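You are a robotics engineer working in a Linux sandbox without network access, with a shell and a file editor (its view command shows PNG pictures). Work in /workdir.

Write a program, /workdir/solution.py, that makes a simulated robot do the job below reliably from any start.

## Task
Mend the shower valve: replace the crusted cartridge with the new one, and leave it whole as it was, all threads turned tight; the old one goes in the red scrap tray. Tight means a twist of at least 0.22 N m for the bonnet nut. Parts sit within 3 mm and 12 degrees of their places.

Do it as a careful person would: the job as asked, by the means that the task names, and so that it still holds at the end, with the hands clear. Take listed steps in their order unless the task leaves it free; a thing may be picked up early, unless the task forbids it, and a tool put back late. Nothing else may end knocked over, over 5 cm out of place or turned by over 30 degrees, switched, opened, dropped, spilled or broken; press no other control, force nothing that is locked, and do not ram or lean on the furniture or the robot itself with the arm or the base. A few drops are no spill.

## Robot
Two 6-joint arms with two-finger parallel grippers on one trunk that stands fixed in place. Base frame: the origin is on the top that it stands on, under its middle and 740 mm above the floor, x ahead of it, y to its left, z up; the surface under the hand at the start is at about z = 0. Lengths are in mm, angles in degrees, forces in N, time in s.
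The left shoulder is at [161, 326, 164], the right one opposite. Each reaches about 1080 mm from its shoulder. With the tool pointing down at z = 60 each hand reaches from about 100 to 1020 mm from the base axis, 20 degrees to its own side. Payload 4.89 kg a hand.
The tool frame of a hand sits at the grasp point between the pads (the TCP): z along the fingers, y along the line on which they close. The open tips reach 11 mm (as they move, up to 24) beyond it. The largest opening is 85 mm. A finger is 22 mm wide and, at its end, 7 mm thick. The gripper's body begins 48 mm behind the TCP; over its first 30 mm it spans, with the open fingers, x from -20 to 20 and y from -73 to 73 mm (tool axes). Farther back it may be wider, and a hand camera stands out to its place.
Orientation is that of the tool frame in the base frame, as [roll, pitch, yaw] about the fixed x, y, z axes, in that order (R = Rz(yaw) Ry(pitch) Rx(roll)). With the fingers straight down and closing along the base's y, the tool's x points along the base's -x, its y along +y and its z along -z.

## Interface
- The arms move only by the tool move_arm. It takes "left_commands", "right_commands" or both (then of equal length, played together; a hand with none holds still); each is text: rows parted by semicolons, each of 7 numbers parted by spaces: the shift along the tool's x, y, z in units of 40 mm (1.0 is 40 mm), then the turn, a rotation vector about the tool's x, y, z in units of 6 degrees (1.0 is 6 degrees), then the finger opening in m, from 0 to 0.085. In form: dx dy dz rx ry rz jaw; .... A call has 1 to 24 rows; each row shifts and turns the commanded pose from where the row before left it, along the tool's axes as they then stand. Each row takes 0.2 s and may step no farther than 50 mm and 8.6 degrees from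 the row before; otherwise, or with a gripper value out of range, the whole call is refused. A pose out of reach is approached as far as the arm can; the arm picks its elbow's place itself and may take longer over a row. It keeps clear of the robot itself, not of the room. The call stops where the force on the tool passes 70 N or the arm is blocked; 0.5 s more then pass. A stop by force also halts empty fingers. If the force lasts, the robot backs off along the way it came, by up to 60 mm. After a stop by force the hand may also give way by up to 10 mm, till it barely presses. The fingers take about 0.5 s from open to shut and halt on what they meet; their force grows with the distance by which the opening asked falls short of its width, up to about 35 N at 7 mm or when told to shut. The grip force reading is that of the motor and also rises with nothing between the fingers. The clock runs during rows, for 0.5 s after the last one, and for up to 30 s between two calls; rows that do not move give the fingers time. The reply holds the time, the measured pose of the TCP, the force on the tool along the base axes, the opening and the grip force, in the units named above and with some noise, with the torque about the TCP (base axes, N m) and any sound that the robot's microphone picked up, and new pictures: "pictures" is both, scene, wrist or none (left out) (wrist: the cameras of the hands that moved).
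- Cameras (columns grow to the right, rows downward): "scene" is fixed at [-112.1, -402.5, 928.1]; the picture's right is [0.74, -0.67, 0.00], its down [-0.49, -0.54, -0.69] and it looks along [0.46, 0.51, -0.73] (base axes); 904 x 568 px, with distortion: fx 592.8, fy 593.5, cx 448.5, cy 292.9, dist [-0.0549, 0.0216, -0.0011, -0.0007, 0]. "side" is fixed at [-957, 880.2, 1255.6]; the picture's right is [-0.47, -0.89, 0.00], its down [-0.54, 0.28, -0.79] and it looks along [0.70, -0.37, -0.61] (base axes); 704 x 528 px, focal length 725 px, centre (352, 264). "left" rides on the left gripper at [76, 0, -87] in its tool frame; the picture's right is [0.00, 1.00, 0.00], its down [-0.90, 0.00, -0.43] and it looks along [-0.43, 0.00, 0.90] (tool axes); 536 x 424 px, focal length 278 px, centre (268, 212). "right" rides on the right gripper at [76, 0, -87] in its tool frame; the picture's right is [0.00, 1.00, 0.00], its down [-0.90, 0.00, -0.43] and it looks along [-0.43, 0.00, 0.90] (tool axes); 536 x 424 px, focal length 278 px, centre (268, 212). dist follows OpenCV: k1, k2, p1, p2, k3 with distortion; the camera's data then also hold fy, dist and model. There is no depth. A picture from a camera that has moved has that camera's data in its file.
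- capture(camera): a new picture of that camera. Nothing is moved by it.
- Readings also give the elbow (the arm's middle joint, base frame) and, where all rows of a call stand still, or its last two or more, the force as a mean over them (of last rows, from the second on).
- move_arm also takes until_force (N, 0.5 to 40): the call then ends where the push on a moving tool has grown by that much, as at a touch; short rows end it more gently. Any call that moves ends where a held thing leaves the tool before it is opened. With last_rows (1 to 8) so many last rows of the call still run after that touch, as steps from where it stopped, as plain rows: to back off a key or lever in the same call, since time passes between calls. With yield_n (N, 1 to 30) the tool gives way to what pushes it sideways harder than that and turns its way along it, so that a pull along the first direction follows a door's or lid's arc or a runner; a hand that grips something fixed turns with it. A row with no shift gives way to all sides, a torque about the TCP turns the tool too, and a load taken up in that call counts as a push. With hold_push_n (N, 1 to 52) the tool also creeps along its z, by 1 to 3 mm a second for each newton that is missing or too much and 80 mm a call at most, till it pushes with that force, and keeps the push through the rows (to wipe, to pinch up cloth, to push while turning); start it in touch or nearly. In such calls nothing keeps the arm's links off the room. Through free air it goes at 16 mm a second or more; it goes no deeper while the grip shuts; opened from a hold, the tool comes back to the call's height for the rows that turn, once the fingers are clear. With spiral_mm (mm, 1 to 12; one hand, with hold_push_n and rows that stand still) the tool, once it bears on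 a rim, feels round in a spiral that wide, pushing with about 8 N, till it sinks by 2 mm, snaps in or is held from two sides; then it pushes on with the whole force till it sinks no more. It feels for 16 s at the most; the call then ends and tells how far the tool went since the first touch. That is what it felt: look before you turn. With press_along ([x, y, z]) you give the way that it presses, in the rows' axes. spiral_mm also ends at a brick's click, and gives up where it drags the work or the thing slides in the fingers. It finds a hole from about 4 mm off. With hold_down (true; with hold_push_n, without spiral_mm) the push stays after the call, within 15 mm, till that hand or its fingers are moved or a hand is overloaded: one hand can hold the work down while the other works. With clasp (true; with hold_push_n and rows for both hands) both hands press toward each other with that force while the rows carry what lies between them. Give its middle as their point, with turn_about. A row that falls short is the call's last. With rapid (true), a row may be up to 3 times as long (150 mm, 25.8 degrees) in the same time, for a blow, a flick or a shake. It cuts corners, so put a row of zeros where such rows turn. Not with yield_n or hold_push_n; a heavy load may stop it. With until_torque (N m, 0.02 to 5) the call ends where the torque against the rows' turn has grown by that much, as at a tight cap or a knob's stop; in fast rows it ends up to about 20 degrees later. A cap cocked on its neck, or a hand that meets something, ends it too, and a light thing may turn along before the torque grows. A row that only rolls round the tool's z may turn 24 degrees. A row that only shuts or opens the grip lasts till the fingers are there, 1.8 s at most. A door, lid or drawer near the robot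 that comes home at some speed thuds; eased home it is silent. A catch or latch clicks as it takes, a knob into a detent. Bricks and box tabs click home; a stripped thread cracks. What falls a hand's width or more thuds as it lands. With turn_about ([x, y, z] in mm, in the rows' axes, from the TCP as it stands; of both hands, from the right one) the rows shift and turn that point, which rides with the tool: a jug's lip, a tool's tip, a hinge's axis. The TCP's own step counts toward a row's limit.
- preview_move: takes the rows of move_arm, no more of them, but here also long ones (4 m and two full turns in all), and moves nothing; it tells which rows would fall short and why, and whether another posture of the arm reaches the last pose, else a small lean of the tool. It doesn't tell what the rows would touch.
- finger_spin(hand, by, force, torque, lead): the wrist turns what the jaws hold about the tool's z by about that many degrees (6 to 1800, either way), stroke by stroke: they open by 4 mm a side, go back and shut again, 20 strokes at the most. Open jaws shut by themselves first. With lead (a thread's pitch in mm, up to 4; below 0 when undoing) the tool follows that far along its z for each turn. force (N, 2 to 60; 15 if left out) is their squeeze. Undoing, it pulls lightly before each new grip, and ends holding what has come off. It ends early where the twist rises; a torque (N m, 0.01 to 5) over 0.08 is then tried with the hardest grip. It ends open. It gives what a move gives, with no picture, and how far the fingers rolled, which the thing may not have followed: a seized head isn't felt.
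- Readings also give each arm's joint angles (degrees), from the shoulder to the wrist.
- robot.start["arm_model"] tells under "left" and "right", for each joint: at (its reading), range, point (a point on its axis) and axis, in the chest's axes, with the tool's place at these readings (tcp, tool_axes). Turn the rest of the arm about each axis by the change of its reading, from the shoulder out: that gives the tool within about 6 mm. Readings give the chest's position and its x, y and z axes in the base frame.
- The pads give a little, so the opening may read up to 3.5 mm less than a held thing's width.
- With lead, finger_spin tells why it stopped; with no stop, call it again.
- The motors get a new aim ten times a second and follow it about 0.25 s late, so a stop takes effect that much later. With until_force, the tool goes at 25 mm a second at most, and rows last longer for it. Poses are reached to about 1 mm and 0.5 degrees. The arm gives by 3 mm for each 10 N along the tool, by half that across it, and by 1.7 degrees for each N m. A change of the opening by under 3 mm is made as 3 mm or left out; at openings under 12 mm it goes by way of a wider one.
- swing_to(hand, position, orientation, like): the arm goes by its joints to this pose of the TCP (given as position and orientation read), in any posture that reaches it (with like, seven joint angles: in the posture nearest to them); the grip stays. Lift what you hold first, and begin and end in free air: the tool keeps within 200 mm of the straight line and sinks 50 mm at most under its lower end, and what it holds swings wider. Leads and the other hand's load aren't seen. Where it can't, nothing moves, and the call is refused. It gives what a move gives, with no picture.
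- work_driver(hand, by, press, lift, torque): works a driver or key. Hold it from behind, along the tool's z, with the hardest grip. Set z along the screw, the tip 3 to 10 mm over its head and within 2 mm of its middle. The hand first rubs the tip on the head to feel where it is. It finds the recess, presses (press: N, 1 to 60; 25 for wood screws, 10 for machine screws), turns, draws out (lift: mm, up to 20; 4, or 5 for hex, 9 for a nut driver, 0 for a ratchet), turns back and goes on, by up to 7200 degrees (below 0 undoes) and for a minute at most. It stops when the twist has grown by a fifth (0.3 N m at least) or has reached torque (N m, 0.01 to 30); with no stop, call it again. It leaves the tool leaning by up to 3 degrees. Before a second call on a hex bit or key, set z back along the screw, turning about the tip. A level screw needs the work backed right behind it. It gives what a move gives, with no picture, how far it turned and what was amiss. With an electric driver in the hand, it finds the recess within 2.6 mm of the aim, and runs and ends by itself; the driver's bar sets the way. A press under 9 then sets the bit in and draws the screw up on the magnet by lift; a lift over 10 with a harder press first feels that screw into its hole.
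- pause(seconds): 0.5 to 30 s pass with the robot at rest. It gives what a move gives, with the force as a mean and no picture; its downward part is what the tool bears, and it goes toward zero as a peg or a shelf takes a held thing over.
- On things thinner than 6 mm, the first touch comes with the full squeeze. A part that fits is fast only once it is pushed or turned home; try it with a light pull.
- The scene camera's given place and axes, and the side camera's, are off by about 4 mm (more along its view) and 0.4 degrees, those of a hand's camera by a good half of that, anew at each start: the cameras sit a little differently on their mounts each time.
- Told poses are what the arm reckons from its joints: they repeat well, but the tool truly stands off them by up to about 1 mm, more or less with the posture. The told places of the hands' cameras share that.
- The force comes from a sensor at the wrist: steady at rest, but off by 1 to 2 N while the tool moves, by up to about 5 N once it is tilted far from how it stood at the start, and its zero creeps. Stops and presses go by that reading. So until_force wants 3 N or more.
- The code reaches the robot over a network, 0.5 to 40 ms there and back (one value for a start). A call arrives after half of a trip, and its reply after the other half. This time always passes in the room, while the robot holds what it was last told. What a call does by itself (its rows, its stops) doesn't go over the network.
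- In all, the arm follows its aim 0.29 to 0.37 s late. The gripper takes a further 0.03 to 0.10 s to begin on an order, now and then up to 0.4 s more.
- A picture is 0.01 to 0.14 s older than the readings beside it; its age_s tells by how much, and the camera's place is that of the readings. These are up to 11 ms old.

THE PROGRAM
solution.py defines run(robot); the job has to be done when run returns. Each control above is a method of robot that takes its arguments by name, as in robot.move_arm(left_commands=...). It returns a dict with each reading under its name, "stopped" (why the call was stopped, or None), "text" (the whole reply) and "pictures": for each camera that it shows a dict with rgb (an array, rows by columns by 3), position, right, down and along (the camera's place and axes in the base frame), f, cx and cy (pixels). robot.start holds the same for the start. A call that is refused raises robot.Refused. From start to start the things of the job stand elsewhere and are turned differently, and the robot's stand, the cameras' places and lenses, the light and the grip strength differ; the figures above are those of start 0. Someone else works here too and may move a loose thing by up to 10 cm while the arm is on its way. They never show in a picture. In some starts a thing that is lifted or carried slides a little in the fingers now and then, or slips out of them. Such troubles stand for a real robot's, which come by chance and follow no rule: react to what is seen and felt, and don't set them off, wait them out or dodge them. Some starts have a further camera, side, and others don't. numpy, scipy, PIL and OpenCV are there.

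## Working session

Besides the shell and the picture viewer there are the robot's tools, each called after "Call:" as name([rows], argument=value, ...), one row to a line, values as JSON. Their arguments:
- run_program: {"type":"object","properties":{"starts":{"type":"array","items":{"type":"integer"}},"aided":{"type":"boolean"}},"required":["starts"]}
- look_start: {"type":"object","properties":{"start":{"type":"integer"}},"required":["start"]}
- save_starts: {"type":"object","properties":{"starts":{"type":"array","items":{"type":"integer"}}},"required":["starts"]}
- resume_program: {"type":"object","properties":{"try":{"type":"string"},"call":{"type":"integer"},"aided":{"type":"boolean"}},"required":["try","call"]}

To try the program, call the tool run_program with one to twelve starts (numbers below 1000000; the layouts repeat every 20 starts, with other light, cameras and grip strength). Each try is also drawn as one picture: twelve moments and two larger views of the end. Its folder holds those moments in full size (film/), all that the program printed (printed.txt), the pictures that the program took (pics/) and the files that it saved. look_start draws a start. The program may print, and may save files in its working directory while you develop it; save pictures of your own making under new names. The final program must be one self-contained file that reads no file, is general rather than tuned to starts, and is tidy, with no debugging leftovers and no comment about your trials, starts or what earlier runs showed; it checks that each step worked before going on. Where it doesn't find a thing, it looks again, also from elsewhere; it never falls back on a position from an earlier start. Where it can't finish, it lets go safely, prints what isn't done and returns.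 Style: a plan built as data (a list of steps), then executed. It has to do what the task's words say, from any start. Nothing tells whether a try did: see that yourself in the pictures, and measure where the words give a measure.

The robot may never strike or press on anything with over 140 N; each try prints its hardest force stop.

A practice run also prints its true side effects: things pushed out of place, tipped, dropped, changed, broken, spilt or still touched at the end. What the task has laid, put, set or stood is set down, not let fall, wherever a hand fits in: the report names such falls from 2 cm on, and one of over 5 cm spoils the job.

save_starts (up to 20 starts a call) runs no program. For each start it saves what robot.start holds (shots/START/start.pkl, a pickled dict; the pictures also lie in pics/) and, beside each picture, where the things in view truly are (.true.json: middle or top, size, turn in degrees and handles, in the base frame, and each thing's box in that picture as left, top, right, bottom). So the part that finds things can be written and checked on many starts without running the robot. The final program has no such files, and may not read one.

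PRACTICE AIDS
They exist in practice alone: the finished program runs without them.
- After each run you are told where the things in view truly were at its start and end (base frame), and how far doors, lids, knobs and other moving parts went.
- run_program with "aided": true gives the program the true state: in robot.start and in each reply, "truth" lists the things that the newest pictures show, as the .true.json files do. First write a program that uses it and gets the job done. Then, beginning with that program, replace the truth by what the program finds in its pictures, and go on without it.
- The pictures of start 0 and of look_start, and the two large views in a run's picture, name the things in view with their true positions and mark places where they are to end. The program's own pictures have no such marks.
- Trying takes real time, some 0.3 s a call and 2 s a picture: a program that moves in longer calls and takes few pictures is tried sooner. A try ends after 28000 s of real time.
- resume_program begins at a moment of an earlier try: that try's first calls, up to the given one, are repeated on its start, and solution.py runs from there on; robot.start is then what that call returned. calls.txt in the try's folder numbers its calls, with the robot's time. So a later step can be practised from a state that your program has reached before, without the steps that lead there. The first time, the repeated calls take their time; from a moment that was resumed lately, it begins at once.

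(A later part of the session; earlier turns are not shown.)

```bash
cd /workdir; cat dev/p2_vision.py
```

```text
# ---------------------------------------------------------------------------------------------
# Shapes of the things. Each stands on its origin; levers, keys and notches point along -x.
# ---------------------------------------------------------------------------------------------

ANY, GREEN, OTHER, BRASS, BLUE, RED, WOOD, DARK, WHITE, CHROME, EDGE = range(-1, 10)
EDGE_BINS = 8


def turned(profile, colours, at=np.eye(4), sides=36):
    """A convex piece from its profile of (radius, z), with a colour for each band."""
    a = (np.arange(sides) + 0.5) * 2 * np.pi / sides
    ring = np.c_[np.cos(a), np.sin(a)] / np.cos(np.pi / sides)
    return np.array([apply(at, np.c_[r * ring, np.full(sides, z)]) for r, z in profile]), colours


def rounded(r, z0, z1, colour, at=np.eye(4), sides=36):
    return turned([(0, z0), (r, z0), (r, z1), (0, z1)], [colour] * 3, at, sides)


def prism(lower, upper, colour):
    """A convex piece between two polygons that run anticlockwise as seen from the upper one."""
    lower, upper = np.array(lower, float), np.array(upper, float)
    return np.array([0 * lower + lower.mean(0), lower, upper, 0 * upper + upper.mean(0)]), [colour] * 3


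def bar(x0, x1, y0, y1, z0, z1, colour):
    return prism(*([(x0, y0, z), (x1, y0, z), (x1, y1, z), (x0, y1, z)] for z in (z0, z1)), colour)


def hidden_by(shape, points, eye, inset=0.25):
    """Which points the convex solid hides from the eye."""
    room = shape[1] - inset - points @ shape[0].T
    rate = (eye - points) @ shape[0].T
    t = room / np.where(abs(rate) < 1e-9, 1e-9, rate)
    return np.where(rate < 0, t, 0).max(1).clip(0) < np.where(rate >= 0, t, 1).min(1).clip(None, 1)


class Shape:
    """Samples of the faces and edges of convex pieces, and what a camera sees of them."""

    def __init__(self, pieces, spacing=3.0):
        self.spacing, self.hulls = spacing, []
        faces, edges = [], []
        for rings, colours in pieces:
            low, high = rings[:-1], rings[1:]
            low2, high2 = np.roll(low, -1, 1), np.roll(high, -1, 1)
            normals = np.cross(high2 - low, high - low2) / 2
            areas = norm(normals, axis=2)
            normals /= areas[..., None]
            planes = np.c_[normals.reshape(-1, 3), (normals * low).sum(2).ravel()]
            planes = planes[np.unique(planes.round(2) + 0.0, axis=0, return_index=True)[1]]
            self.hulls.append((planes[:, :3], planes[:, 3]))
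            for i, j in np.ndindex(areas.shape):
                a, b, c, d = low[i, j], low2[i, j], high[i, j], high2[i, j]
                across, along = self.steps(max(norm(b - a), norm(d - c)), 1.5), self.steps(norm(c - a), 1.5)
                for u, v in itertools.product(across, along):
                    share = 2 * ((1 - v) * norm(b - a) + v * norm(d - c)) / (norm(b - a) + norm(d - c))
                    faces.append([*(1 - v) * (a + u * (b - a)) + v * (c + u * (d - c)), *normals[i, j], colours[i],
                                  share * areas[i, j] / len(across) / len(along)])
                for end, other in ((c, (i, j - 1)), (b, (i - 1, j)))[:2 if i else 1]:
                    steps = self.steps(norm(end - a), 1)
                    edges += [[*a + t * (end - a), *(end - a) / len(steps), *normals[i, j], *normals[other],
                               colours[i], colours[other[0]]] for t in steps]
        self.faces, self.edges = np.array(faces), np.array(edges)
        self.corners = np.unique(np.vstack([rings.reshape(-1, 3) for rings, _ in pieces]).round(2), axis=0)
        self.middle = (self.corners.min(0) + self.corners.max(0)) / 2

    def resting(self, turn):
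        """The pose with that turn whose middle is over the origin and whose lowest point is at z = 0."""
        x, y, _ = apply(turn, [self.middle])[0]
        return frame(-x, -y, -apply(turn, self.corners)[:, 2].min()) @ turn

    def steps(self, length, scale):
        n = int(np.ceil(length / self.spacing / scale))
        return (np.arange(n) + 0.5) / n

    def shown(self, points, eye):
        return ~np.any([hidden_by(hull, points, eye) for hull in self.hulls], 0)

    @staticmethod
    def telling(colours, normals, rays, up):
        """Which faces stand out: chrome that mirrors the bench looks like the bench."""
        mirrored = (2 * (normals * rays).sum(1)[:, None] * normals - rays) @ up
        return (colours != ANY) & ((colours != CHROME) | (mirrored > 0.05))

    def contour(self, pose, eye, faint=True):
        """The visible edges: points, steps along them, weights, points beside them, and which are outline."""
        eye, up = apply(inv(pose), [eye])[0], pose[2, :3]
        points, steps, n1, n2, (c1, c2) = *np.split(self.edges[:, :12], 4, 1), self.edges[:, 12:].T
        rays = (eye - points) / norm(eye - points, axis=1)[:, None]
        front1, front2 = (n1 * rays).sum(1) > 0, (n2 * rays).sum(1) > 0
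        tells1, tells2 = (front & self.telling(c, n, rays, up) for front, c, n in ((front1, c1, n1), (front2, c2, n2)))
        crease = front1 & front2 & (((n1 * n2).sum(1) < 0.87) | (c1 != c2))
        shiny = faint & (front1 & (c1 == CHROME) | front2 & (c2 == CHROME))
        keep = np.flatnonzero(((front1 != front2) | crease) & (tells1 | tells2 | shiny))
        keep = keep[self.shown(points[keep], eye)]
        points, steps, rays = points[keep], steps[keep], rays[keep]
        outward = np.cross(steps, rays)
        lengths = norm(outward, axis=1)
        outward *= (np.sign((outward * (n1 + n2)[keep]).sum(1)) / np.maximum(lengths, 1e-6))[:, None]
        beside = points + self.spacing * outward
        outline = ~crease[keep] & self.shown(beside + 2 * (points - eye), eye)
        weights = lengths * np.where((crease & (c1 == c2) & (tells1 == tells2))[keep], 0.35, 1)
        return apply(pose, points), steps @ pose[:3, :3].T, weights, apply(pose, beside), outline

    def surface(self, pose, eye):
        """The visible face samples: points, colours and apparent areas."""
        eye = apply(inv(pose), [eye])[0]
        points, normals, (colours, areas) = self.faces[:, :3], self.faces[:, 3:6], self.faces[:, 6:].T
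        rays = (eye - points) / norm(eye - points, axis=1)[:, None]
        colours, areas = colours.astype(int), areas * (normals * rays).sum(1)
        keep = np.flatnonzero((areas > 0) & self.telling(colours, normals, rays, pose[2, :3]))
        keep = keep[::1 + len(keep) // 400]
        keep = keep[self.shown(points[keep], eye)]
        return apply(pose, points[keep]), colours[keep], areas[keep]


def cartridge(body, band, stem):
    return Shape([
        turned([(0, 0), (15.5, 0), (17.5, 2), (17.5, 13.2), (17.5, 45.5), (16, 46.2), (0, 46.2)],
               [body, body, band, body, body, body]),
        turned([(0, 45), (10.5, 45), (10.5, 61.1), (9, 61.8), (0, 61.8)], [body] * 4, sides=24),
        turned([(0, 61), (4.45, 61), (4.45, 80.9), (3.05, 82.4), (0, 82.4)], [stem] * 4, sides=4),
        bar(-21, -16, -3.9, 3.9, 21.6, 38, band)])


SHAPES = {
    'handle': Shape([
        turned([(0, 0), (7, 0), (18, 0), (17.4, 26.8), (15, 32.4), (0, 32.4)], [DARK] + [CHROME] * 4),
        prism(*([(-73, -5.3, z), (-15, -7.7, z), (-15, 7.7, z), (-73, 5.3, z)] for z in (20, 28)), CHROME),
        rounded(2.8, 30, 32.6, BLUE, frame(y=-5), 12), rounded(2.8, 30, 32.6, RED, frame(y=5), 12)]),
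    'sleeve': Shape([turned([(0, 0), (28, 0), (30, 0), (30, 40.6), (28.5, 43.1), (11.8, 44.3), (0, 44.3)],
                            [ANY, CHROME, CHROME, CHROME, CHROME, ANY])]),
    'nut': Shape([turned([(0, 0), (22.5, 0), (27, 0), (27, 29.8), (25, 32.3), (11.3, 32.3), (0, 32.3)],
                         [ANY, BRASS, BRASS, BRASS, BRASS, ANY])]),
    'old cartridge': cartridge(OTHER, DARK, ANY),
    'new cartridge': cartridge(WHITE, BLUE, BRASS),
    'valve': Shape([bar(-84.85, 84.85, -119.8, 119.8, 0, 12.3, WOOD), rounded(59.8, 48, 50, DARK, sides=72)], 6),
    'tray': Shape([bar(-80, 80, -65, 65, 0, 30, RED)], 6),
    'leaflet': Shape([prism(*([(0, y, 0), (193, y, 0), (150, y, 265)] for y in (210, -210)), OTHER)], 16),
}


# ---------------------------------------------------------------------------------------------
# Pictures of the hand cameras, and the fitting of shapes to them
# ---------------------------------------------------------------------------------------------

def ramp(values, low, high):
    return np.clip((values - low) / (high - low), 0, 1)


def sample(image, uv, interpolation=cv2.INTER_LINEAR):
    uv = np.asarray(uv, np.float32)
    return cv2.remap(image, uv[..., 0], uv[..., 1], interpolation, borderMode=cv2.BORDER_REPLICATE)


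class View:
    """A picture of a hand camera, with a map for each colour and each direction of edges."""

    def __init__(self, arm, picture, robot_balls):
        self.arm, self.tool = arm, arm.pose.copy()
        self.f, self.centre = picture['f'], np.array([picture['cx'], picture['cy']]) - 0.5
        rgb = picture['rgb'].astype(np.float32)
        self.tones = cv2.GaussianBlur(np.sqrt(rgb + 4), (0, 0), 0.7)
        self.open = np.zeros(rgb.shape[:2], np.uint8)
        self.open[3:-3, 3:-3] = 1
        self.mask_robot(robot_balls, arm.width)
        self.maps = np.array(self.colour_maps(rgb) + self.edge_maps(), np.float32)

    @property
    def camera(self):
        return self.tool @ self.arm.mount

    @property
    def eye(self):
        return self.camera[:3, 3]

    def project(self, points, camera=None):
        local = apply(inv(self.camera if camera is None else camera), points)
        return local[..., :2] / np.maximum(local[..., 2:], 1) * self.f + self.centre

    def pixels(self, uv):
        h, w = self.open.shape
        return np.rint(uv[..., 1].clip(0, h - 1)).astype(int), np.rint(uv[..., 0].clip(0, w - 1)).astype(int)

    def sees(self, points):
        return self.open[self.pixels(self.project(points))] > 0

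    def mask_robot(self, balls, opening):
        half, tip = opening / 2, tip_depth(opening)
        outlines = [apply(self.tool, list(itertools.product((-20, 20), (-24, 24), (-50, -85))))]
        for s in (-1, 1):
            for corners in ([(-0.5, tip), (8, tip), (-0.5, tip - 38), (14, tip - 22)],
                            [(1, tip - 38), (16, tip - 22), (50 - half * 0.4, -52), (55 - half * 0.4, -85), (14 - half, -85)],
                            [(-half, -60), (20, -60), (20, -85), (-half, -85)]):
                outlines.append(apply(self.tool, [(x, s * (half + y), z) for y, z in corners for x in (-11, 12)]))
        around = np.array(list(itertools.product((-1, 0, 1), repeat=3)), float)
        around = around[around.any(1)] / norm(around[around.any(1)], axis=1)[:, None]
        depth = apply(inv(self.camera), balls[:, :3])[:, 2]
        outlines += [ball[:3] + 1.1 * ball[3] * around for ball in balls[depth > balls[:, 3] * 1.2 + 10]]
        for points in outlines:
            cv2.fillConvexPoly(self.open, cv2.convexHull(self.project(points).clip(-3000, 3000).astype(np.int32)), 0)

    def colour_maps(self, rgb):
        """Colours are judged against that of the green bench, which takes out the camera's cast."""
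        r, g, b = np.moveaxis(np.log(cv2.GaussianBlur(rgb, (0, 0), 0.8) + 6), 2, 0)
        warm, cool = r - g, b - g
        greenish = (warm < 0.05) & (cool < -0.05) & (warm + cool < -0.26) & (self.open > 0)
        if greenish.sum() > 8000:
            self.arm.bench_tone = [np.median(c[greenish]) for c in (warm, cool, g)]
        warm, cool, light = (c - tone for c, tone in zip((warm, cool, g), self.arm.bench_tone))
        green = ramp(np.maximum(warm, cool), 0.17, 0.08) * ramp(cool, -0.45, -0.25)
        brass = ramp(warm - cool, 0.4, 0.8) * ramp(cool, -0.1, -0.4)
        blue = ramp(cool - warm, 0.2, 0.5)
        red = ramp(warm, 0.55, 0.8) * ramp(cool, -0.1, 0.1)
        wood = ramp(warm, 0.3, 0.42) * ramp(warm, 0.95, 0.75) * ramp(cool, 0.1, 0)
        dark = ramp(light, -0.2, -0.6) * (1 - green) * (1 - red)
        white = (1 - green) * ramp(abs(warm - cool), 0.4, 0.2) * ramp(light, -0.8, -0.4)
        other = (1 - green) * (1 - brass) * (1 - red)
        return [green, other, brass, blue, red, wood, dark, white, other * (1 - wood) * (1 - 0.4 * dark)]

    def edge_maps(self):
        gx, gy = (cv2.Sobel(self.tones, cv2.CV_32F, *order, scale=1 / 8) for order in ((1, 0), (0, 1)))
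        xx, xy, yy = (gx * gx).sum(2), (gx * gy).sum(2), (gy * gy).sum(2)
        maps = []
        for a in np.arange(EDGE_BINS) * np.pi / EDGE_BINS:
            across = (np.sin(a) ** 2 * xx - 2 * np.sin(a) * np.cos(a) * xy + np.cos(a) ** 2 * yy).clip(0)
            response = ramp(np.sqrt(across), 0.12, 0.45) * (across / (xx + yy + 1e-6)) ** 5
            maps.append(cv2.GaussianBlur(cv2.dilate(response.astype(np.float32), np.ones((3, 3))), (0, 0), 0.8))
        return maps

    def directions(self, points, steps):
        along = self.project(points + 0.1 * steps) - self.project(points)
        return along / np.maximum(norm(along, axis=1), 1e-9)[:, None]

    def find_edges(self, points, steps, reach):
        """The picture's edges nearest to the given ones: places, normals and how distinct they are."""
        uv, along = self.project(points), self.directions(points, steps)
        across = along[:, ::-1] * (1, -1)
        offsets = np.arange(-reach - 0.75, reach + 0.76, 0.25)
        lines = uv[:, None] + offsets[:, None] * across[:, None]
        profile = sum(sample(self.tones, lines + k * along[:, None], cv2.INTER_CUBIC) for k in (-1.5, 0, 1.5)) / 3
        slope, offsets = norm(profile[:, 4:] - profile[:, :-4], axis=2), offsets[2:-2]
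        a, b, c = slope[:, :-2], slope[:, 1:-1], slope[:, 2:]
        merit = ((b >= a) & (b > c)) * np.sqrt(b) * np.exp(-0.7 * (offsets[1:-1] / reach) ** 2)
        i, k = np.arange(len(uv)), merit.argmax(1)
        offset = offsets[k + 1] + 0.125 * (a - c)[i, k] / np.minimum((a - 2 * b + c)[i, k], -1e-6)
        trust = ramp(b[i, k], 0.12, 0.5) * (merit[i, k] > 0) * self.open[self.pixels(uv)]
        return uv + np.where(trust > 0, offset, 0)[:, None] * across, across, trust


def unblocked(points, eye, blockers, inset=0.0):
    return ~np.any([np.zeros(len(points), bool)] + [hidden_by(shape, points, eye, inset) for shape in blockers], 0)


def match(shape, pose, views, shifts=np.zeros((1, 3)), blockers=(), most=400, ground=GREEN):
    """How well the views show the shape's edges, its colours and the ground round it (0 to 1), for each shift."""
    total, count, whole = np.zeros((3, len(shifts))), np.zeros((3, len(shifts))), np.full((3, 1), 1e-9)
    for view in views:
        points, steps, lengths, beside, outline = shape.contour(pose, view.eye)
        along = view.directions(points, steps)
        bins = np.rint(np.arctan2(along[:, 1], along[:, 0]) / np.pi * EDGE_BINS).astype(int) % EDGE_BINS
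        patches, colours, areas = shape.surface(pose, view.eye)
        groups = [(points, EDGE + bins, lengths), (patches, colours, areas / np.sqrt(np.bincount(colours, areas)[colours])),
                  (beside[outline], np.full(outline.sum(), ground), lengths[outline])]
        for k, (probes, channels, weights) in enumerate(groups):
            if len(probes) > most:
                picked = np.searchsorted(np.cumsum(weights), (np.arange(most) + 0.5) / most * weights.sum())
                probes, channels, weights = probes[picked], channels[picked], np.full(most, weights.sum() / most)
            rows, columns = view.pixels(view.project(probes + shifts[:, None]))
            seen = view.open[rows, columns] * (weights * unblocked(probes, view.eye, blockers))
            total[k] += (view.maps[channels, rows, columns] * seen).sum(1)
            count[k] += seen.sum(1)
            whole[k] += weights.sum() / len(views)
    return total / np.maximum(count, 0.42 * min(len(views), 2) * whole)


def likeness(shape, pose, views, blockers=()):
    edges, colour, _ = match(shape, pose, views, blockers=blockers)[:, 0]
    return float(edges ** 0.6 * colour ** 0.4)


def fit(shape, pose, views, spread, pivot, blockers=(), reaches=(6, 4, 2.5, 1.5), calibrate=False):
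    """The pose that lays the shape's edges on those of the views.

    spread tells how far it may be from the given one, along and about the axes of the frame pivot.
    With calibrate, the mount of the camera is corrected along with it.
    """
    arm, mount, back = views[0].arm, views[0].arm.mount, inv(pivot)
    spread = np.array([*spread, *((3, 3, 3, 0.5, 0.5, 0.5) if calibrate else ())], float)
    x = np.zeros(len(spread))

    def move(x):
        return pivot @ twist(x[:3], x[3:6]) @ back

    def mounted(x):
        return mount @ twist(x[6:9], x[9:]) if calibrate else mount

    for reach in reaches:
        pairs = []
        for view in views:
            points, steps, lengths, _, _ = shape.contour(move(x) @ pose, view.eye, faint=False)
            keep = view.sees(points) & unblocked(points, view.eye, blockers)
            if keep.any():
                places, normals, trust = view.find_edges(points[keep], steps[keep], reach)
                pairs.append((view, apply(inv(move(x)), points[keep]), places, normals, trust * lengths[keep] / shape.spacing))
        if not pairs:
            break

        def errors(x):
            return np.concatenate([((view.project(apply(move(x), points), view.tool @ mounted(x)) - places) * normals).sum(1)
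                                   for view, points, places, normals, _ in pairs])

        for _ in range(4):
            e = errors(x)
            slopes = np.array([errors(x + 0.01 * d) - e for d in np.eye(len(x))]) / 0.01
            weights = np.concatenate([pair[4] for pair in pairs]) / (1 + (3 * e / reach) ** 2) / (0.5 * reach) ** 2
            x = x - np.linalg.solve((slopes * weights) @ slopes.T + np.diag(spread ** -2), (slopes * weights) @ e + x / spread ** 2)
        arm.mount = mounted(x)
    return move(x) @ pose


def grid(x0, x1, y0, y1, step, z=0.0):
    return np.array(list(itertools.product(np.arange(x0, x1 + 1e-6, step), np.arange(y0, y1 + 1e-6, step), [z])))


def search(shape, rests, places, views, blockers=(), tries=8, play=0.5, ground=GREEN):
    """Likenesses and poses of the best fits among the resting poses at the places; play lets them rise and tilt."""
    for view in views:
        probes = places + (0, 0, apply(rests[0], [shape.middle])[0, 2])
        rows, columns = view.pixels(view.project(probes))
        reach = int(14 * view.f / (view.eye[2] - probes[0, 2])) | 1 if len(places) else 1
        bare = cv2.erode(view.maps[GREEN], np.ones((reach, reach)))[rows, columns] > 0.5
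        places = places[~(bare & (view.open[rows, columns] > 0))]
    tiles = np.unique((places[:, :2] - places[:, :2].min(0, initial=1e4)) // (50 * shape.spacing), axis=0, return_inverse=True)[1].ravel()
    rough = []
    for tile in (places[tiles == k] for k in np.unique(tiles)):
        for rest in rests:
            edges, colour, around = match(shape, twist(tile.mean(0)) @ rest, views, tile - tile.mean(0), (), 40, max(ground, 0))
            scores = colour * (edges ** 2 if ground == ANY else (edges + 0.5) * (around + 0.15))
            rough.append((scores.max(), twist(tile[scores.argmax()]) @ rest))
    fits = []
    for _, pose in sorted(rough, key=lambda found: -found[0])[:tries]:
        pivot = twist(apply(pose, [shape.middle])[0])
        pose = fit(shape, pose, views, (10, 10, play, play, play, 10), pivot, blockers, (8, 5, 3, 2))
        fits.append((likeness(shape, pose, views, blockers), pose))
    return fits


def best(fits):
    return max(fits, key=lambda found: found[0], default=(0.0, None))


def held_pose(shape, pose, view):
    """For a held part: its likeness near the given pose, and the likeness and pose of the best fit after a slide."""
    tool = view.tool

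    def refined(pose, spread):
        pivot = twist(apply(pose, [shape.middle])[0] - tool[:3, 3]) @ tool
        pose = fit(shape, pose, [view], spread, pivot, reaches=(5, 3, 2, 1.5))
        return likeness(shape, pose, [view]), pose

    slides = grid(-9, 9, -16.5, 18, 1.5)[:, [0, 2, 1]] @ tool[:3, :3].T
    rough = []
    for swing in range(-18, 19, 6):
        swung = tool @ twist((0, 0, 12), (0, swing, 0)) @ inv(tool) @ pose
        edges, colour, _ = match(shape, swung, [view], slides, most=120)
        scores = edges ** 0.6 * colour ** 0.4
        rough.append((scores.max(), twist(slides[scores.argmax()]) @ swung))
    fits = [refined(start, (3, 0.7, 3, 1, 6, 5)) for _, start in sorted(rough, key=lambda found: -found[0])[:3]]
    return refined(pose, (1.5, 0.5, 1.5, 0.3, 1.5, 3))[0], best(fits)


def key_shows(pose, views, blockers):
    """How blue the views are where the new cartridge would have its key (0 to 1)."""
    probes = np.array([(-21.1, y, z) for y in (-2, 0, 2) for z in (28, 31, 34, 37)] + [(-19.5, y, 38.1) for y in (-2, 0, 2)])
    blue = [np.full(3, 0.3)]
    for view in views:
        points = apply(pose, probes[SHAPES['new cartridge'].shown(probes, apply(inv(pose), [view.eye])[0])])
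        points = points[view.sees(points) & unblocked(points, view.eye, blockers)]
        blue.append(view.maps[BLUE][view.pixels(view.project(points))])
    return np.concatenate(blue).mean()
```

```bash
cd /workdir; sed -n 1,470p dev/p3_job.py
```

```text
# ---------------------------------------------------------------------------------------------
# The parts: how they rest, how they are gripped and where they belong
# ---------------------------------------------------------------------------------------------

@dataclass(frozen=True)
class Part:
    width: float            # of its round body
    height: float
    grip: float             # the TCP above its foot when it stands
    seat: float             # its foot above the bench when it is home on the valve
    proud: float            # how much higher it sits before it is pressed or screwed home
    keyed: bool
    pressed_with: float     # the opening with which the finger tips meet its top


PARTS = {
    'handle': Part(36, 32.4, 28, 97.5, 0, True, 0),
    'sleeve': Part(60, 44.3, 30, 50, 1, False, 32),
    'nut': Part(54, 32.3, 25, 55, 5, False, 32),
    'old cartridge': Part(35, 82.4, 56, 36, 0, True, 0),
    'new cartridge': Part(35, 82.4, 56, 36, 0, True, 0),
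}
PITCH = 1.5                 # of the nut's thread
TIGHT = 0.33                # N m that the nut has to resist, with a margin over the 0.22 asked for
WRIST_GIVE = 1.7            # degrees for each N m
TRAY_FLOOR = 4.0
MOST_LEAN = 63.0


def bulk(name, T):
    """Convex solids that enclose the thing."""
    if name == 'valve':
        return [block(T, -85, 85, -120, 120, 0, 12), block(T, -85, 85, -11, 11, 0, 38),
                block(T, -11, 11, -115, 115, 0, 38), drum(T, 60, 0, 50), drum(T, 22, 0, 66)]
    if name == 'tray':
        rims = [(73, 80, -65, 65), (-80, -73, -65, 65), (-80, 80, 58, 65), (-80, 80, -65, -58)]
        return [block(T, -80, 80, -65, 65, 0, TRAY_FLOOR - 3)] + [block(T, *rim, 0, 30) for rim in rims]
    if name == 'leaflet':
        return [block(T, 0, 193, -210, 210, 0, 265, [(-0.87, 0, 0.49, 0)])]
    if name == 'handle':
        return [drum(T, 18, 0, 33), block(T, -74, 0, -8, 8, 19, 29)]
    if name.endswith('cartridge'):
        return [drum(T, 18, 0, 46), drum(T, 10.5, 0, 62), drum(T, 4.5, 0, 83)]
    return [drum(T, PARTS[name].width / 2, 0, PARTS[name].height)]


def rolled(x=0.0, y=0.0, z=0.0):
    """A turn about x, y and z, the last one first."""
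    return twist(turn=(x, 0, 0)) @ twist(turn=(0, y, 0)) @ frame(yaw=z)


def rests(name):
    """The ways in which the thing can rest on the bench, the upright one first."""
    tipped = {'handle': [rolled(90, 0, 10), rolled(-90, 0, -10), rolled(180)],
              'sleeve': [rolled(0, 90), rolled(180)], 'nut': [rolled(0, 90), rolled(180)],
              'old cartridge': [rolled(0, 90, 135)], 'new cartridge': [rolled(0, 90, 135)]}
    return [SHAPES[name].resting(turn) for turn in [np.eye(4)] + tipped.get(name, [])]


def leanings(name):
    """Ways in which the part can lean on something else."""
    turns = [rolled(0, tilt, 135) for tilt in (25, 50, 70, 110, 135, 155)[:4 if name.endswith('cartridge') else None]]
    if name == 'handle':
        turns = [rolled(roll, pitch) for roll, pitch in itertools.product(range(0, 360, 45), (-25, 5, 35))]
    return [SHAPES[name].resting(turn) for turn in turns]


def headings(name, rest, step):
    """The rest at every yaw at which it looks different."""
    if name in ('sleeve', 'nut') and abs(rest[2, 2]) > 0.99:
        return [rest]
    return [frame(yaw=yaw) @ rest for yaw in range(0, 180 if name in ('valve', 'tray') else 360, step)]


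def stages(name):
    """Poses in which the part can be left on its way back to upright, each with a cost."""
    turns = [(0, rolled()), (40, rolled(0, 90)), (80, rolled(0, 180))]
    if name == 'handle':        # tilted by 30 degrees, it settles upright by itself
        turns = [(0, rolled()), (10, rolled(30)), (10, rolled(-30)), (50, rolled(90, 0, 10)), (50, rolled(-90, 0, -10)),
                 (90, rolled(180))]
    return [(cost, SHAPES[name].resting(turn)) for cost, turn in turns[:2 if name.endswith('cartridge') else None]]


def alike(name, pose):
    """Poses of a tipped part that are as good as the given one for gripping it."""
    if name == 'handle':
        return pose[None]
    level = np.degrees(np.arctan2(pose[2, 1], pose[2, 0]))
    poses = np.array([pose @ frame(yaw=level + a) for a in range(0, 360, 15)])
    return poses[abs(poses[:, 2, 1]) < 0.14]


@functools.cache
def grasps(name, upright):
    """Tool poses in the part's frame, each with the width between the pads and a cost."""
    part = PARTS[name]
    if upright:
        turns = (0, 15, -15, 30, -30, 180, 165, -165, 150, -150) if part.keyed else range(0, 360, 15)
        return [(frame(0, 0, part.grip, a) @ DOWN, part.width, part.keyed * abs(a) / 30) for a in turns]
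    backs = (0, 6, 12, 17)
    pinches = [(frame(0, 0, min(part.height / 2, 26)), part.width, range(-180, 1, 15), backs)]
    if name == 'handle':        # the head across, by its foot or endwise; the lever either way
        pinches = [(frame(0, 0, 16), 36, range(0, 360, 15), backs), (frame(0, 0, 3.5, 90), 36, (135, -135), (15,)),
                   (frame(0, 0, 16) @ rolled(90), 32, range(0, 360, 15), backs)]
        pinches += [(frame(x, 0, 24) @ rolled(roll), width, (-25, 0, 25, 155, 180, 205), backs)
                    for x in (-34, -48, -62) for roll, width in ((0, 13), (90, 8))]
    found = []
    for centre, width, swings, backs in pinches:
        balls = hand_balls(opening_for(width))
        for swing, flip, back in itertools.product(swings, (0, 180), backs):
            grasp = centre @ rolled(0, swing, flip) @ DOWN @ frame(z=-back)
            if min((distance_to(shape, apply(grasp, balls[:, :3])) - balls[:, 3]).min() for shape in bulk(name, np.eye(4))) > -3:
                found.append((grasp, width, back / 3 + abs(centre[0, 3]) / 15))
    return found


def middle_of(name, pose):
    return apply(pose, [SHAPES[name].middle])[0]


def off_line(points, a, b):
    """How far the points are from the stretch between a and b."""
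    share = (((points - a) * (b - a)).sum(-1) / (((b - a) ** 2).sum(-1) + 1)).clip(0, 1)
    return norm(a + share[..., None] * (b - a) - points, axis=-1)


def varied(poses, merits):
    """The feasible poses, best first; after each, those at the same place rank lower."""
    poses, merits = np.array(poses), np.array(merits)
    while merits.max() > -np.inf:
        k = merits.argmax()
        yield poses[k]
        merits[norm(poses[:, :3, 3] - poses[k, :3, 3], axis=1) < 15] -= 2
        merits[k] = -np.inf


def opening_for(width):
    return min(OPEN, width + 17)


# ---------------------------------------------------------------------------------------------
# Looking
# ---------------------------------------------------------------------------------------------

TOURS = [[(250, 150, 0), (400, 150, 0), (260, -80, 0), (350, 400, -90)],
         [(350, 150, -90), (330, -80, -90), (300, -250, -45), (250, 0, -170), (300, 200, 90), (380, 560, 45),
          (560, 420, 0), (560, -200, 0)]]
TOUR_HEIGHT = 380.0
CELL = 8.0
BENCH_X, BENCH_Y = (-160, 800), (-800, 880)
SURE, CLEAR, LIKELY = 0.8, 0.73, 0.6       # likenesses


class Watcher:
    """Moves a hand camera about and keeps track of where the things are."""

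    def __init__(self, robot):
        self.robot = robot
        self.arm, self.idle = Arm(robot, 'left'), Arm(robot, 'right')
        self.room = Room([self.arm, self.idle])
        self.room.solids['stands'] = [drum(twist(arm.foot), 80, 0, 20) for arm in self.room.arms]
        self.places = {}                    # name -> the pose in which it was seen last
        self.fallen = set()                 # parts that left the fingers and have not been taken up since
        self.strays = []                    # places of the small things that lay about at first
        self.bench = None                   # for each cell: 1 bare bench, 0 something else, -1 not seen

    def note(self, name, pose):
        self.places[name] = pose
        self.room.solids[name] = bulk(name, pose)

    def solids(self, *but):
        return [shape for name, shapes in self.room.solids.items() if name not in but for shape in shapes]

    def travel(self, goal, load=None, onward=()):
        """Takes the hand to the goal through free air. False if there is no way there, or on to the further poses."""
        arm = self.arm
        for legs in itertools.islice(self.room.routes(arm, goal, arm.jaw or arm.width, load), 8):
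            path = [T for leg in legs for T in leg + leg[-1:]]
            if arm.allowed(path) and (not onward or arm.allowed(path + list(onward))):
                self.follow(path)
                return True
        return False

    def follow(self, path):
        """Goes along the path; where the arm is blocked, goes back the way it came."""
        arm, trail = self.arm, np.array([self.arm.aim, *path])
        try:
            arm.play(path)
        except Blocked:
            reached = norm(apply(trail, 100 * np.eye(3)) - apply(arm.pose, 100 * np.eye(3)), axis=(1, 2)).argmin()
            arm.play(between(arm.aim, trail[max(reached - 1, 0)]) + list(trail[:reached][::-1]))
            raise
        arm.trust_reading()

    def change_arms(self, wanted=None):
        """Folds the working arm away, high up and with its shoulder off the wanted thing, and goes on with the other."""
        arm = self.arm
        folds = np.array([frame(*arm.foot[:2], 680, heading * arm.hand) @ frame(190, 134 * arm.hand) @ DOWN
                          for heading in (45, 90, 0, 135, -45, -90, -135)])
        if wanted in self.places:
            shoulders = arm.posture(folds)[0][:, 7, :2]
            apart = norm(shoulders - middle_of(wanted, self.places[wanted])[:2], axis=1)
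            folds = folds[np.argsort(-np.minimum(apart, 220), kind='stable')]
        if not any(self.travel(fold) for fold in folds[self.room.clearance(arm, folds) > 0]):
            raise Trouble('the %s arm cannot be folded away' % arm.side)
        self.arm, self.idle = self.idle, arm

    def look(self):
        arm = self.arm
        arm.rest(1, pictures='wrist')
        balls = np.vstack([MAST, self.idle.body(), arm.posture(arm.pose[None])[0][0]])
        return View(arm, arm.reply['pictures'][arm.side], balls)

    def tour(self, viewpoints):
        """Views from high above; they also tell where the bench is bare."""
        self.arm.jaw, views = OPEN, []
        for x, y, yaw in viewpoints:
            goal = frame(x, -self.arm.hand * y, TOUR_HEIGHT, -self.arm.hand * yaw) @ DOWN
            if self.room.clearance(self.arm, [goal])[0] > 0 and self.travel(goal):
                views.append(self.look())
        if not views:
            raise OutOfReach('no view of the bench')
        return views

    def in_sight(self, point, tools):
        """For each tool pose, whether its picture would hold the point, with no link of the robot before it."""
        cameras = tools @ self.arm.mount
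        local, eyes = apply(inv(cameras), [point])[:, 0], cameras[:, None, :3, 3]
        spare = [(off_line(balls[..., :3], eyes, point) - balls[..., 3]).min(1)
                 for balls in (self.arm.posture(tools)[0], MAST, self.idle.body())]
        return (np.min(spare, 0) > 5) & (abs(local[:, :2]) < 0.6 * local[:, 2:]).all(1)

    def close_views(self, point, height, count=2):
        """Views of the point from different sides, with the TCP that high above it or higher."""
        arm, views, ways = self.arm, [], []
        arm.jaw = OPEN
        for yaw, up in itertools.product(range(-180, 180, 30), (0, 70, 160)):
            cost = abs(wrap(yaw - yaw_of(arm.aim))) / 3 + up
            ways += [(cost + ahead, frame(*point, yaw) @ frame(ahead, 0, height + up) @ DOWN) for ahead in (0, 40, 90)]
            ways += [(cost + 40 + 3 * lean, twist(point, lean * frame(yaw=side)[:3, 0])
                      @ frame(0, 0, (height + up) / np.cos(np.radians(lean)), yaw) @ DOWN)
                     for lean in (20, 40) for side in range(0, 360, 45)]
        goals, misses = np.array([goal for _, goal in sorted(ways, key=lambda way: way[0])]), 0
        for goal in goals[(self.room.clearance(arm, goals) > 3) & self.in_sight(point, goals)]:
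            if all(abs(wrap(yaw_of(goal) - yaw_of(view.tool))) > 80 for view in views):
                if self.travel(goal):
                    views.append(self.look())
                else:
                    misses += 1
            if len(views) == count or misses == 4:
                break
        return views

    def map_bench(self, views, missing=None):
        """Notes the bare bench and the walls that may stand by it; gives the places of unknown small things."""
        cells = grid(*BENCH_X, *BENCH_Y, CELL, 15)
        green, count = np.zeros(len(cells)), np.zeros(len(cells))
        for view in views:
            rows, columns = view.pixels(view.project(cells))
            seen = (view.open[rows, columns] > 0) & unblocked(cells, view.eye, self.solids(missing), -14)
            green += seen * view.maps[GREEN][rows, columns]
            count += seen
        seen = np.where(count > 0, green > 0.5 * count, -1).reshape(len(np.unique(cells[:, 0])), -1)
        self.bench = seen if self.bench is None else np.where(seen < 0, self.bench, seen)
        rows, columns = (np.flatnonzero((self.bench == 1).sum(axis) > 12) for axis in (1, 0))
        if not len(rows) or not len(columns):
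            return []
        back, side = BENCH_X[0] + CELL * rows[-1] + 30, BENCH_Y[0] + CELL * columns[0] - 120
        self.room.walls = [solid(np.eye(4), [face]) for face in ((-1, 0, 0, -back), (0, 1, 0, side))]
        inner = np.full_like(seen, -1)
        within = np.s_[rows[0] + 2:rows[-1] - 1, columns[0] + 2:columns[-1] - 1]
        inner[within] = seen[within]
        _, _, sizes, centres = cv2.connectedComponentsWithStats((inner == 0).astype(np.uint8))
        bare, other = (cv2.blur((inner == value).astype(np.float32), (19, 19)) for value in (1, 0))
        return [np.array([BENCH_X[0] + CELL * i, BENCH_Y[0] + CELL * j, 0]) for (j, i), area in zip(centres, sizes[:, 4])
                if 4 <= area <= 200 and bare[int(i), int(j)] > max(0.2, 1.3 * other[int(i), int(j)] - area / 361)]

    def survey(self):
        """Finds the valve, the tray and the leaflet, and sees whether the valve is put together."""
        views, found = [], {}
        for viewpoints in TOURS:
            views += self.tour(viewpoints)
            self.map_bench(views)
            found = {name: self.find_large(name, views) for name in ('valve', 'tray', 'leaflet')}
            if min(score for score, _ in found.values()) > 0.45:
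                break
        for name, (score, pose) in found.items():
            if score > 0.4:
                self.note(name, frame(*pose[:2, 3], 0, yaw_of(pose)))
        if not {'valve', 'tray'} <= set(self.places):
            raise Trouble('the valve or the tray is not to be seen')
        valve = self.places['valve']
        for name in ('old cartridge', 'nut', 'sleeve', 'handle'):
            self.note(name, raised(valve, PARTS[name].seat))
        self.room.solids['handle'] += bulk('handle', self.places['handle'] @ frame(yaw=180))
        close = self.calibrate(views)
        turns = [self.places['valve'] @ frame(yaw=yaw) for yaw in (0, 180)]
        valve = max(turns, key=lambda T: self.refit('handle', raised(T, PARTS['handle'].seat), close)[0])
        self.note('valve', valve)
        for name in ('old cartridge', 'nut', 'sleeve', 'handle'):
            self.note(name, raised(valve, PARTS[name].seat))
        self.strays = self.map_bench(views)
        return True

    def find_large(self, name, views):
        step = 20 if name == 'leaflet' else 10
        poses = headings(name, rests(name)[0], 10)
        if name == 'leaflet':
            poses = [pose for pose in poses if abs(yaw_of(pose)) <= 60]
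        return best(search(SHAPES[name], poses, grid(100, 760, -400, 640, step), views))

    def calibrate(self, views=()):
        """Measures the valve and the camera's mount from views all round the valve."""
        valve = self.places['valve']
        close = self.close_views(raised(valve, 50)[:3, 3], 125, 4)
        if len(close) < 2:
            raise OutOfReach('the valve cannot be seen from close by')
        blockers = self.solids('valve') + bulk('valve', valve)[1:3]
        valve = fit(SHAPES['valve'], valve, close + list(views), (8, 8, 0.03, 0.03, 0.03, 4), valve, blockers,
                    (14, 10, 6, 4, 2.5, 1.5, 1.5), calibrate=True)
        if likeness(SHAPES['valve'], valve, close, blockers) < 0.55:
            raise Trouble('the valve does not look as it should')
        self.note('valve', frame(*valve[:2, 3], 0, yaw_of(valve)))
        return close

    def refit(self, name, pose, views, spread=(5, 5, 3, 3, 3, 5)):
        blockers = self.solids(name)
        pose = fit(SHAPES[name], pose, views, spread, twist(middle_of(name, pose)), blockers)
        return likeness(SHAPES[name], pose, views, blockers), pose

    def supports(self, centre, reach):
        """For each height at which a thing could rest near the centre: the places, and the colour there."""
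        cells = grid(centre[0] - reach, centre[0] + reach, centre[1] - reach, centre[1] + reach, 4)
        (tray, *_), (board, _, _, plate, _) = self.room.solids['tray'], self.room.solids['valve']
        tray, board, plate = ((cells @ normals.T - offsets)[:, abs(normals[:, 2]) < 0.5].max(1) for normals, offsets in (tray, board, plate))
        levels = [(0, (tray > 0) & (board > -10), GREEN), (TRAY_FLOOR, tray < 0, RED),
                  (12, (board < 10) & (plate > 0), ANY), (50, plate < 10, ANY)]
        return [(cells[there] + (0, 0, height), ground) for height, there, ground in levels if there.any()]

    def vacant(self, name, pose):
        """Whether a part could be at the pose: not within other things, unless nested on the valve."""
        if name not in PARTS or self.on_valve(pose):
            return True
        points = apply(pose, SHAPES[name].faces[::8, :3])
        depth = np.min([points[:, 2]] + [distance_to(shape, points) for shape in self.solids(name, 'strays')], 0)
        return (depth < -4).mean() < 0.2 and all(norm(middle_of(other, self.places[other]) - middle_of(name, pose)) > 15
                                                 for other in self.loose(name))

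    def loose(self, *but):
        """The names of the parts that are off the valve."""
        return [name for name in PARTS if name in self.places and name not in but and not self.on_valve(self.places[name])]

    def on_valve(self, pose):
        return norm(pose[:2, 3] - self.places['valve'][:2, 3]) < 12 and tilt_of(pose) < 25 and pose[2, 3] > 25

    def fits(self, name, centre, views):
        """Lists of likenesses and poses of the thing near the centre, for the likeliest kinds of pose first."""
        shape, blockers, valve = SHAPES[name], self.solids(name), self.places['valve']
        unmoved = [self.refit(name, self.places[name], views)] if name in self.places else []
        if name not in self.fallen:
            yield unmoved
        if name not in PARTS:
            places = grid(centre[0] - 130, centre[0] + 130, centre[1] - 130, centre[1] + 130, 6)
            yield search(shape, headings(name, np.eye(4), 12), places, views, blockers, 5)
            return
        if norm(valve[:2, 3] - centre[:2]) < 130:
            axis = np.array([(*valve[:2, 3], z) for z in np.arange(PARTS[name].seat, 122, 2.5)])
            yield search(shape, headings(name, np.eye(4), 10), axis, views, blockers, 4)
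        levels = self.supports(centre, 132)
        for places, ground in levels:
            fits = [found for rest in rests(name)
                    for found in search(shape, headings(name, rest, 12), places, views, blockers, 5, ground=ground)]
            yield unmoved + fits + [self.refit(name, pose, views, (5, 5, 8, 12, 12, 8))
                                    for score, pose in fits if 0.4 < score < SURE]
        for (places, ground), rest in itertools.product(levels, leanings(name)):
            near = np.min([distance_to(thing, places + (0, 0, 20)) for thing in blockers], 0) < 40
            yield search(shape, headings(name, rest, 20), places[near], views, blockers, 3, 10, ground)

    def recognise(self, name, centre, views):
        """The likeness and the pose of the thing near the centre."""
        found = []
        for fits in self.fits(name, centre, views):
            found += [(score - 0.03 * self.awry(name, pose), pose) for score, pose in fits if self.vacant(name, pose)]
            score, pose = best(found)
            if score > CLEAR and (score > SURE or self.expected(name, pose)):
                break
        return best(found)

    def expected(self, name, pose):
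        return name in self.places and name not in self.fallen and norm(pose[:3, 3] - self.places[name][:3, 3]) < 12

    @staticmethod
    def awry(name, pose):
        """Whether the pose is none of those in which the thing rests by itself."""
        return min(abs(tilt_of(pose) - tilt_of(rest)) for rest in rests(name)) > 4

    def settled(self, name, pose, views):
        """The pose with what is known added: on the valve's axis, at its seat, or flat on the bench."""
        valve, part = self.places['valve'], PARTS.get(name)
        if part and tilt_of(pose) > 6:
            return pose
        if name == 'new cartridge':
            pose = max((pose @ frame(yaw=yaw) for yaw in (0, 90, 180, 270)),
                       key=lambda T: key_shows(T, views, self.solids(name)))
        is_round = part and not part.keyed
        yaw = yaw_of(self.places[name] if is_round else pose)
        if part and norm(pose[:2, 3] - valve[:2, 3]) < 2.5:
            if abs(pose[2, 3] - part.seat) > 2.5:
                return frame(*valve[:2, 3], pose[2, 3], yaw)
            return frame(*valve[:2, 3], part.seat, yaw_of(valve) if name.endswith('cartridge') else yaw)
        if not part or abs(pose[2, 3]) < 2.8:
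            return self.refit(name, frame(*pose[:2, 3], 0, yaw), views, (3, 3, 0.01, 0.01, 0.01, 0.01 if is_round else 3))[1]
        return pose

    def guesses(self, name):
        """Places worth a close look, the likeliest first."""
        last = self.places[name][:3, 3] if name in self.places else self.places['valve'][:3, 3]
        if name in self.places:
            yield last
        for viewpoints in TOURS:
            views = self.tour(viewpoints)
            if name in PARTS:
                yield from sorted(self.map_bench(views, name), key=lambda place: norm(place - last))[:6]
            else:
                score, pose = self.find_large(name, views)
                if score > 0:
                    yield pose[:3, 3]
        if name in PARTS:
            yield from (self.places[thing][:3, 3] for thing in ('valve', 'tray'))

    def locate(self, name):
        """Looks for the thing, from close by and if need be all over the bench, and gives its pose."""
        size, doubtful = np.ptp(SHAPES[name].corners, axis=0), []
        for guess in self.guesses(name):
            for _ in range(3):
                height = max(size[2] + 45, size[0] - guess[2], 110 - guess[2])
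                views = self.close_views(guess, height, 3 if name == 'new cartridge' else 2)
                score, pose = self.recognise(name, guess, views) if views else (0.0, None)
                if score < 0.55:
                    break
                if norm(pose[:2, 3] - guess[:2]) < 50:
                    if score > (LIKELY if self.expected(name, pose) or name not in PARTS else CLEAR):
                        self.note(name, self.settled(name, pose, views))
                        if name in self.fallen:
                            self.review_neighbours(name, views)
                        return self.places[name]
                    doubtful.append((score, self.settled(name, pose, views)))
                    break
                guess = pose[:3, 3]
        score, pose = best(doubtful)
        if score < LIKELY + 0.06:
            raise OutOfReach('the %s is not to be seen' % name)
        self.note(name, pose)
        return pose

    def review_neighbours(self, name, views):
        """Notes anew the parts that a falling one may have struck."""
        for other in self.loose(name):
            place = self.places[other][:3, 3]
            if norm(place - self.places[name][:3, 3]) < 130:
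                score, pose = self.recognise(other, place, views)
                if score > CLEAR:
                    self.note(other, self.settled(other, pose, views))

    def confirm(self, name, view, within):
        """Makes sure that the thing is still where it was seen."""
        score, pose = self.refit(name, self.places[name], [view], (2, 2, 0.05, 0.05, 0.05, 2))
        if score < 0.5 or norm(middle_of(name, pose) - middle_of(name, self.places[name])) > within:
```

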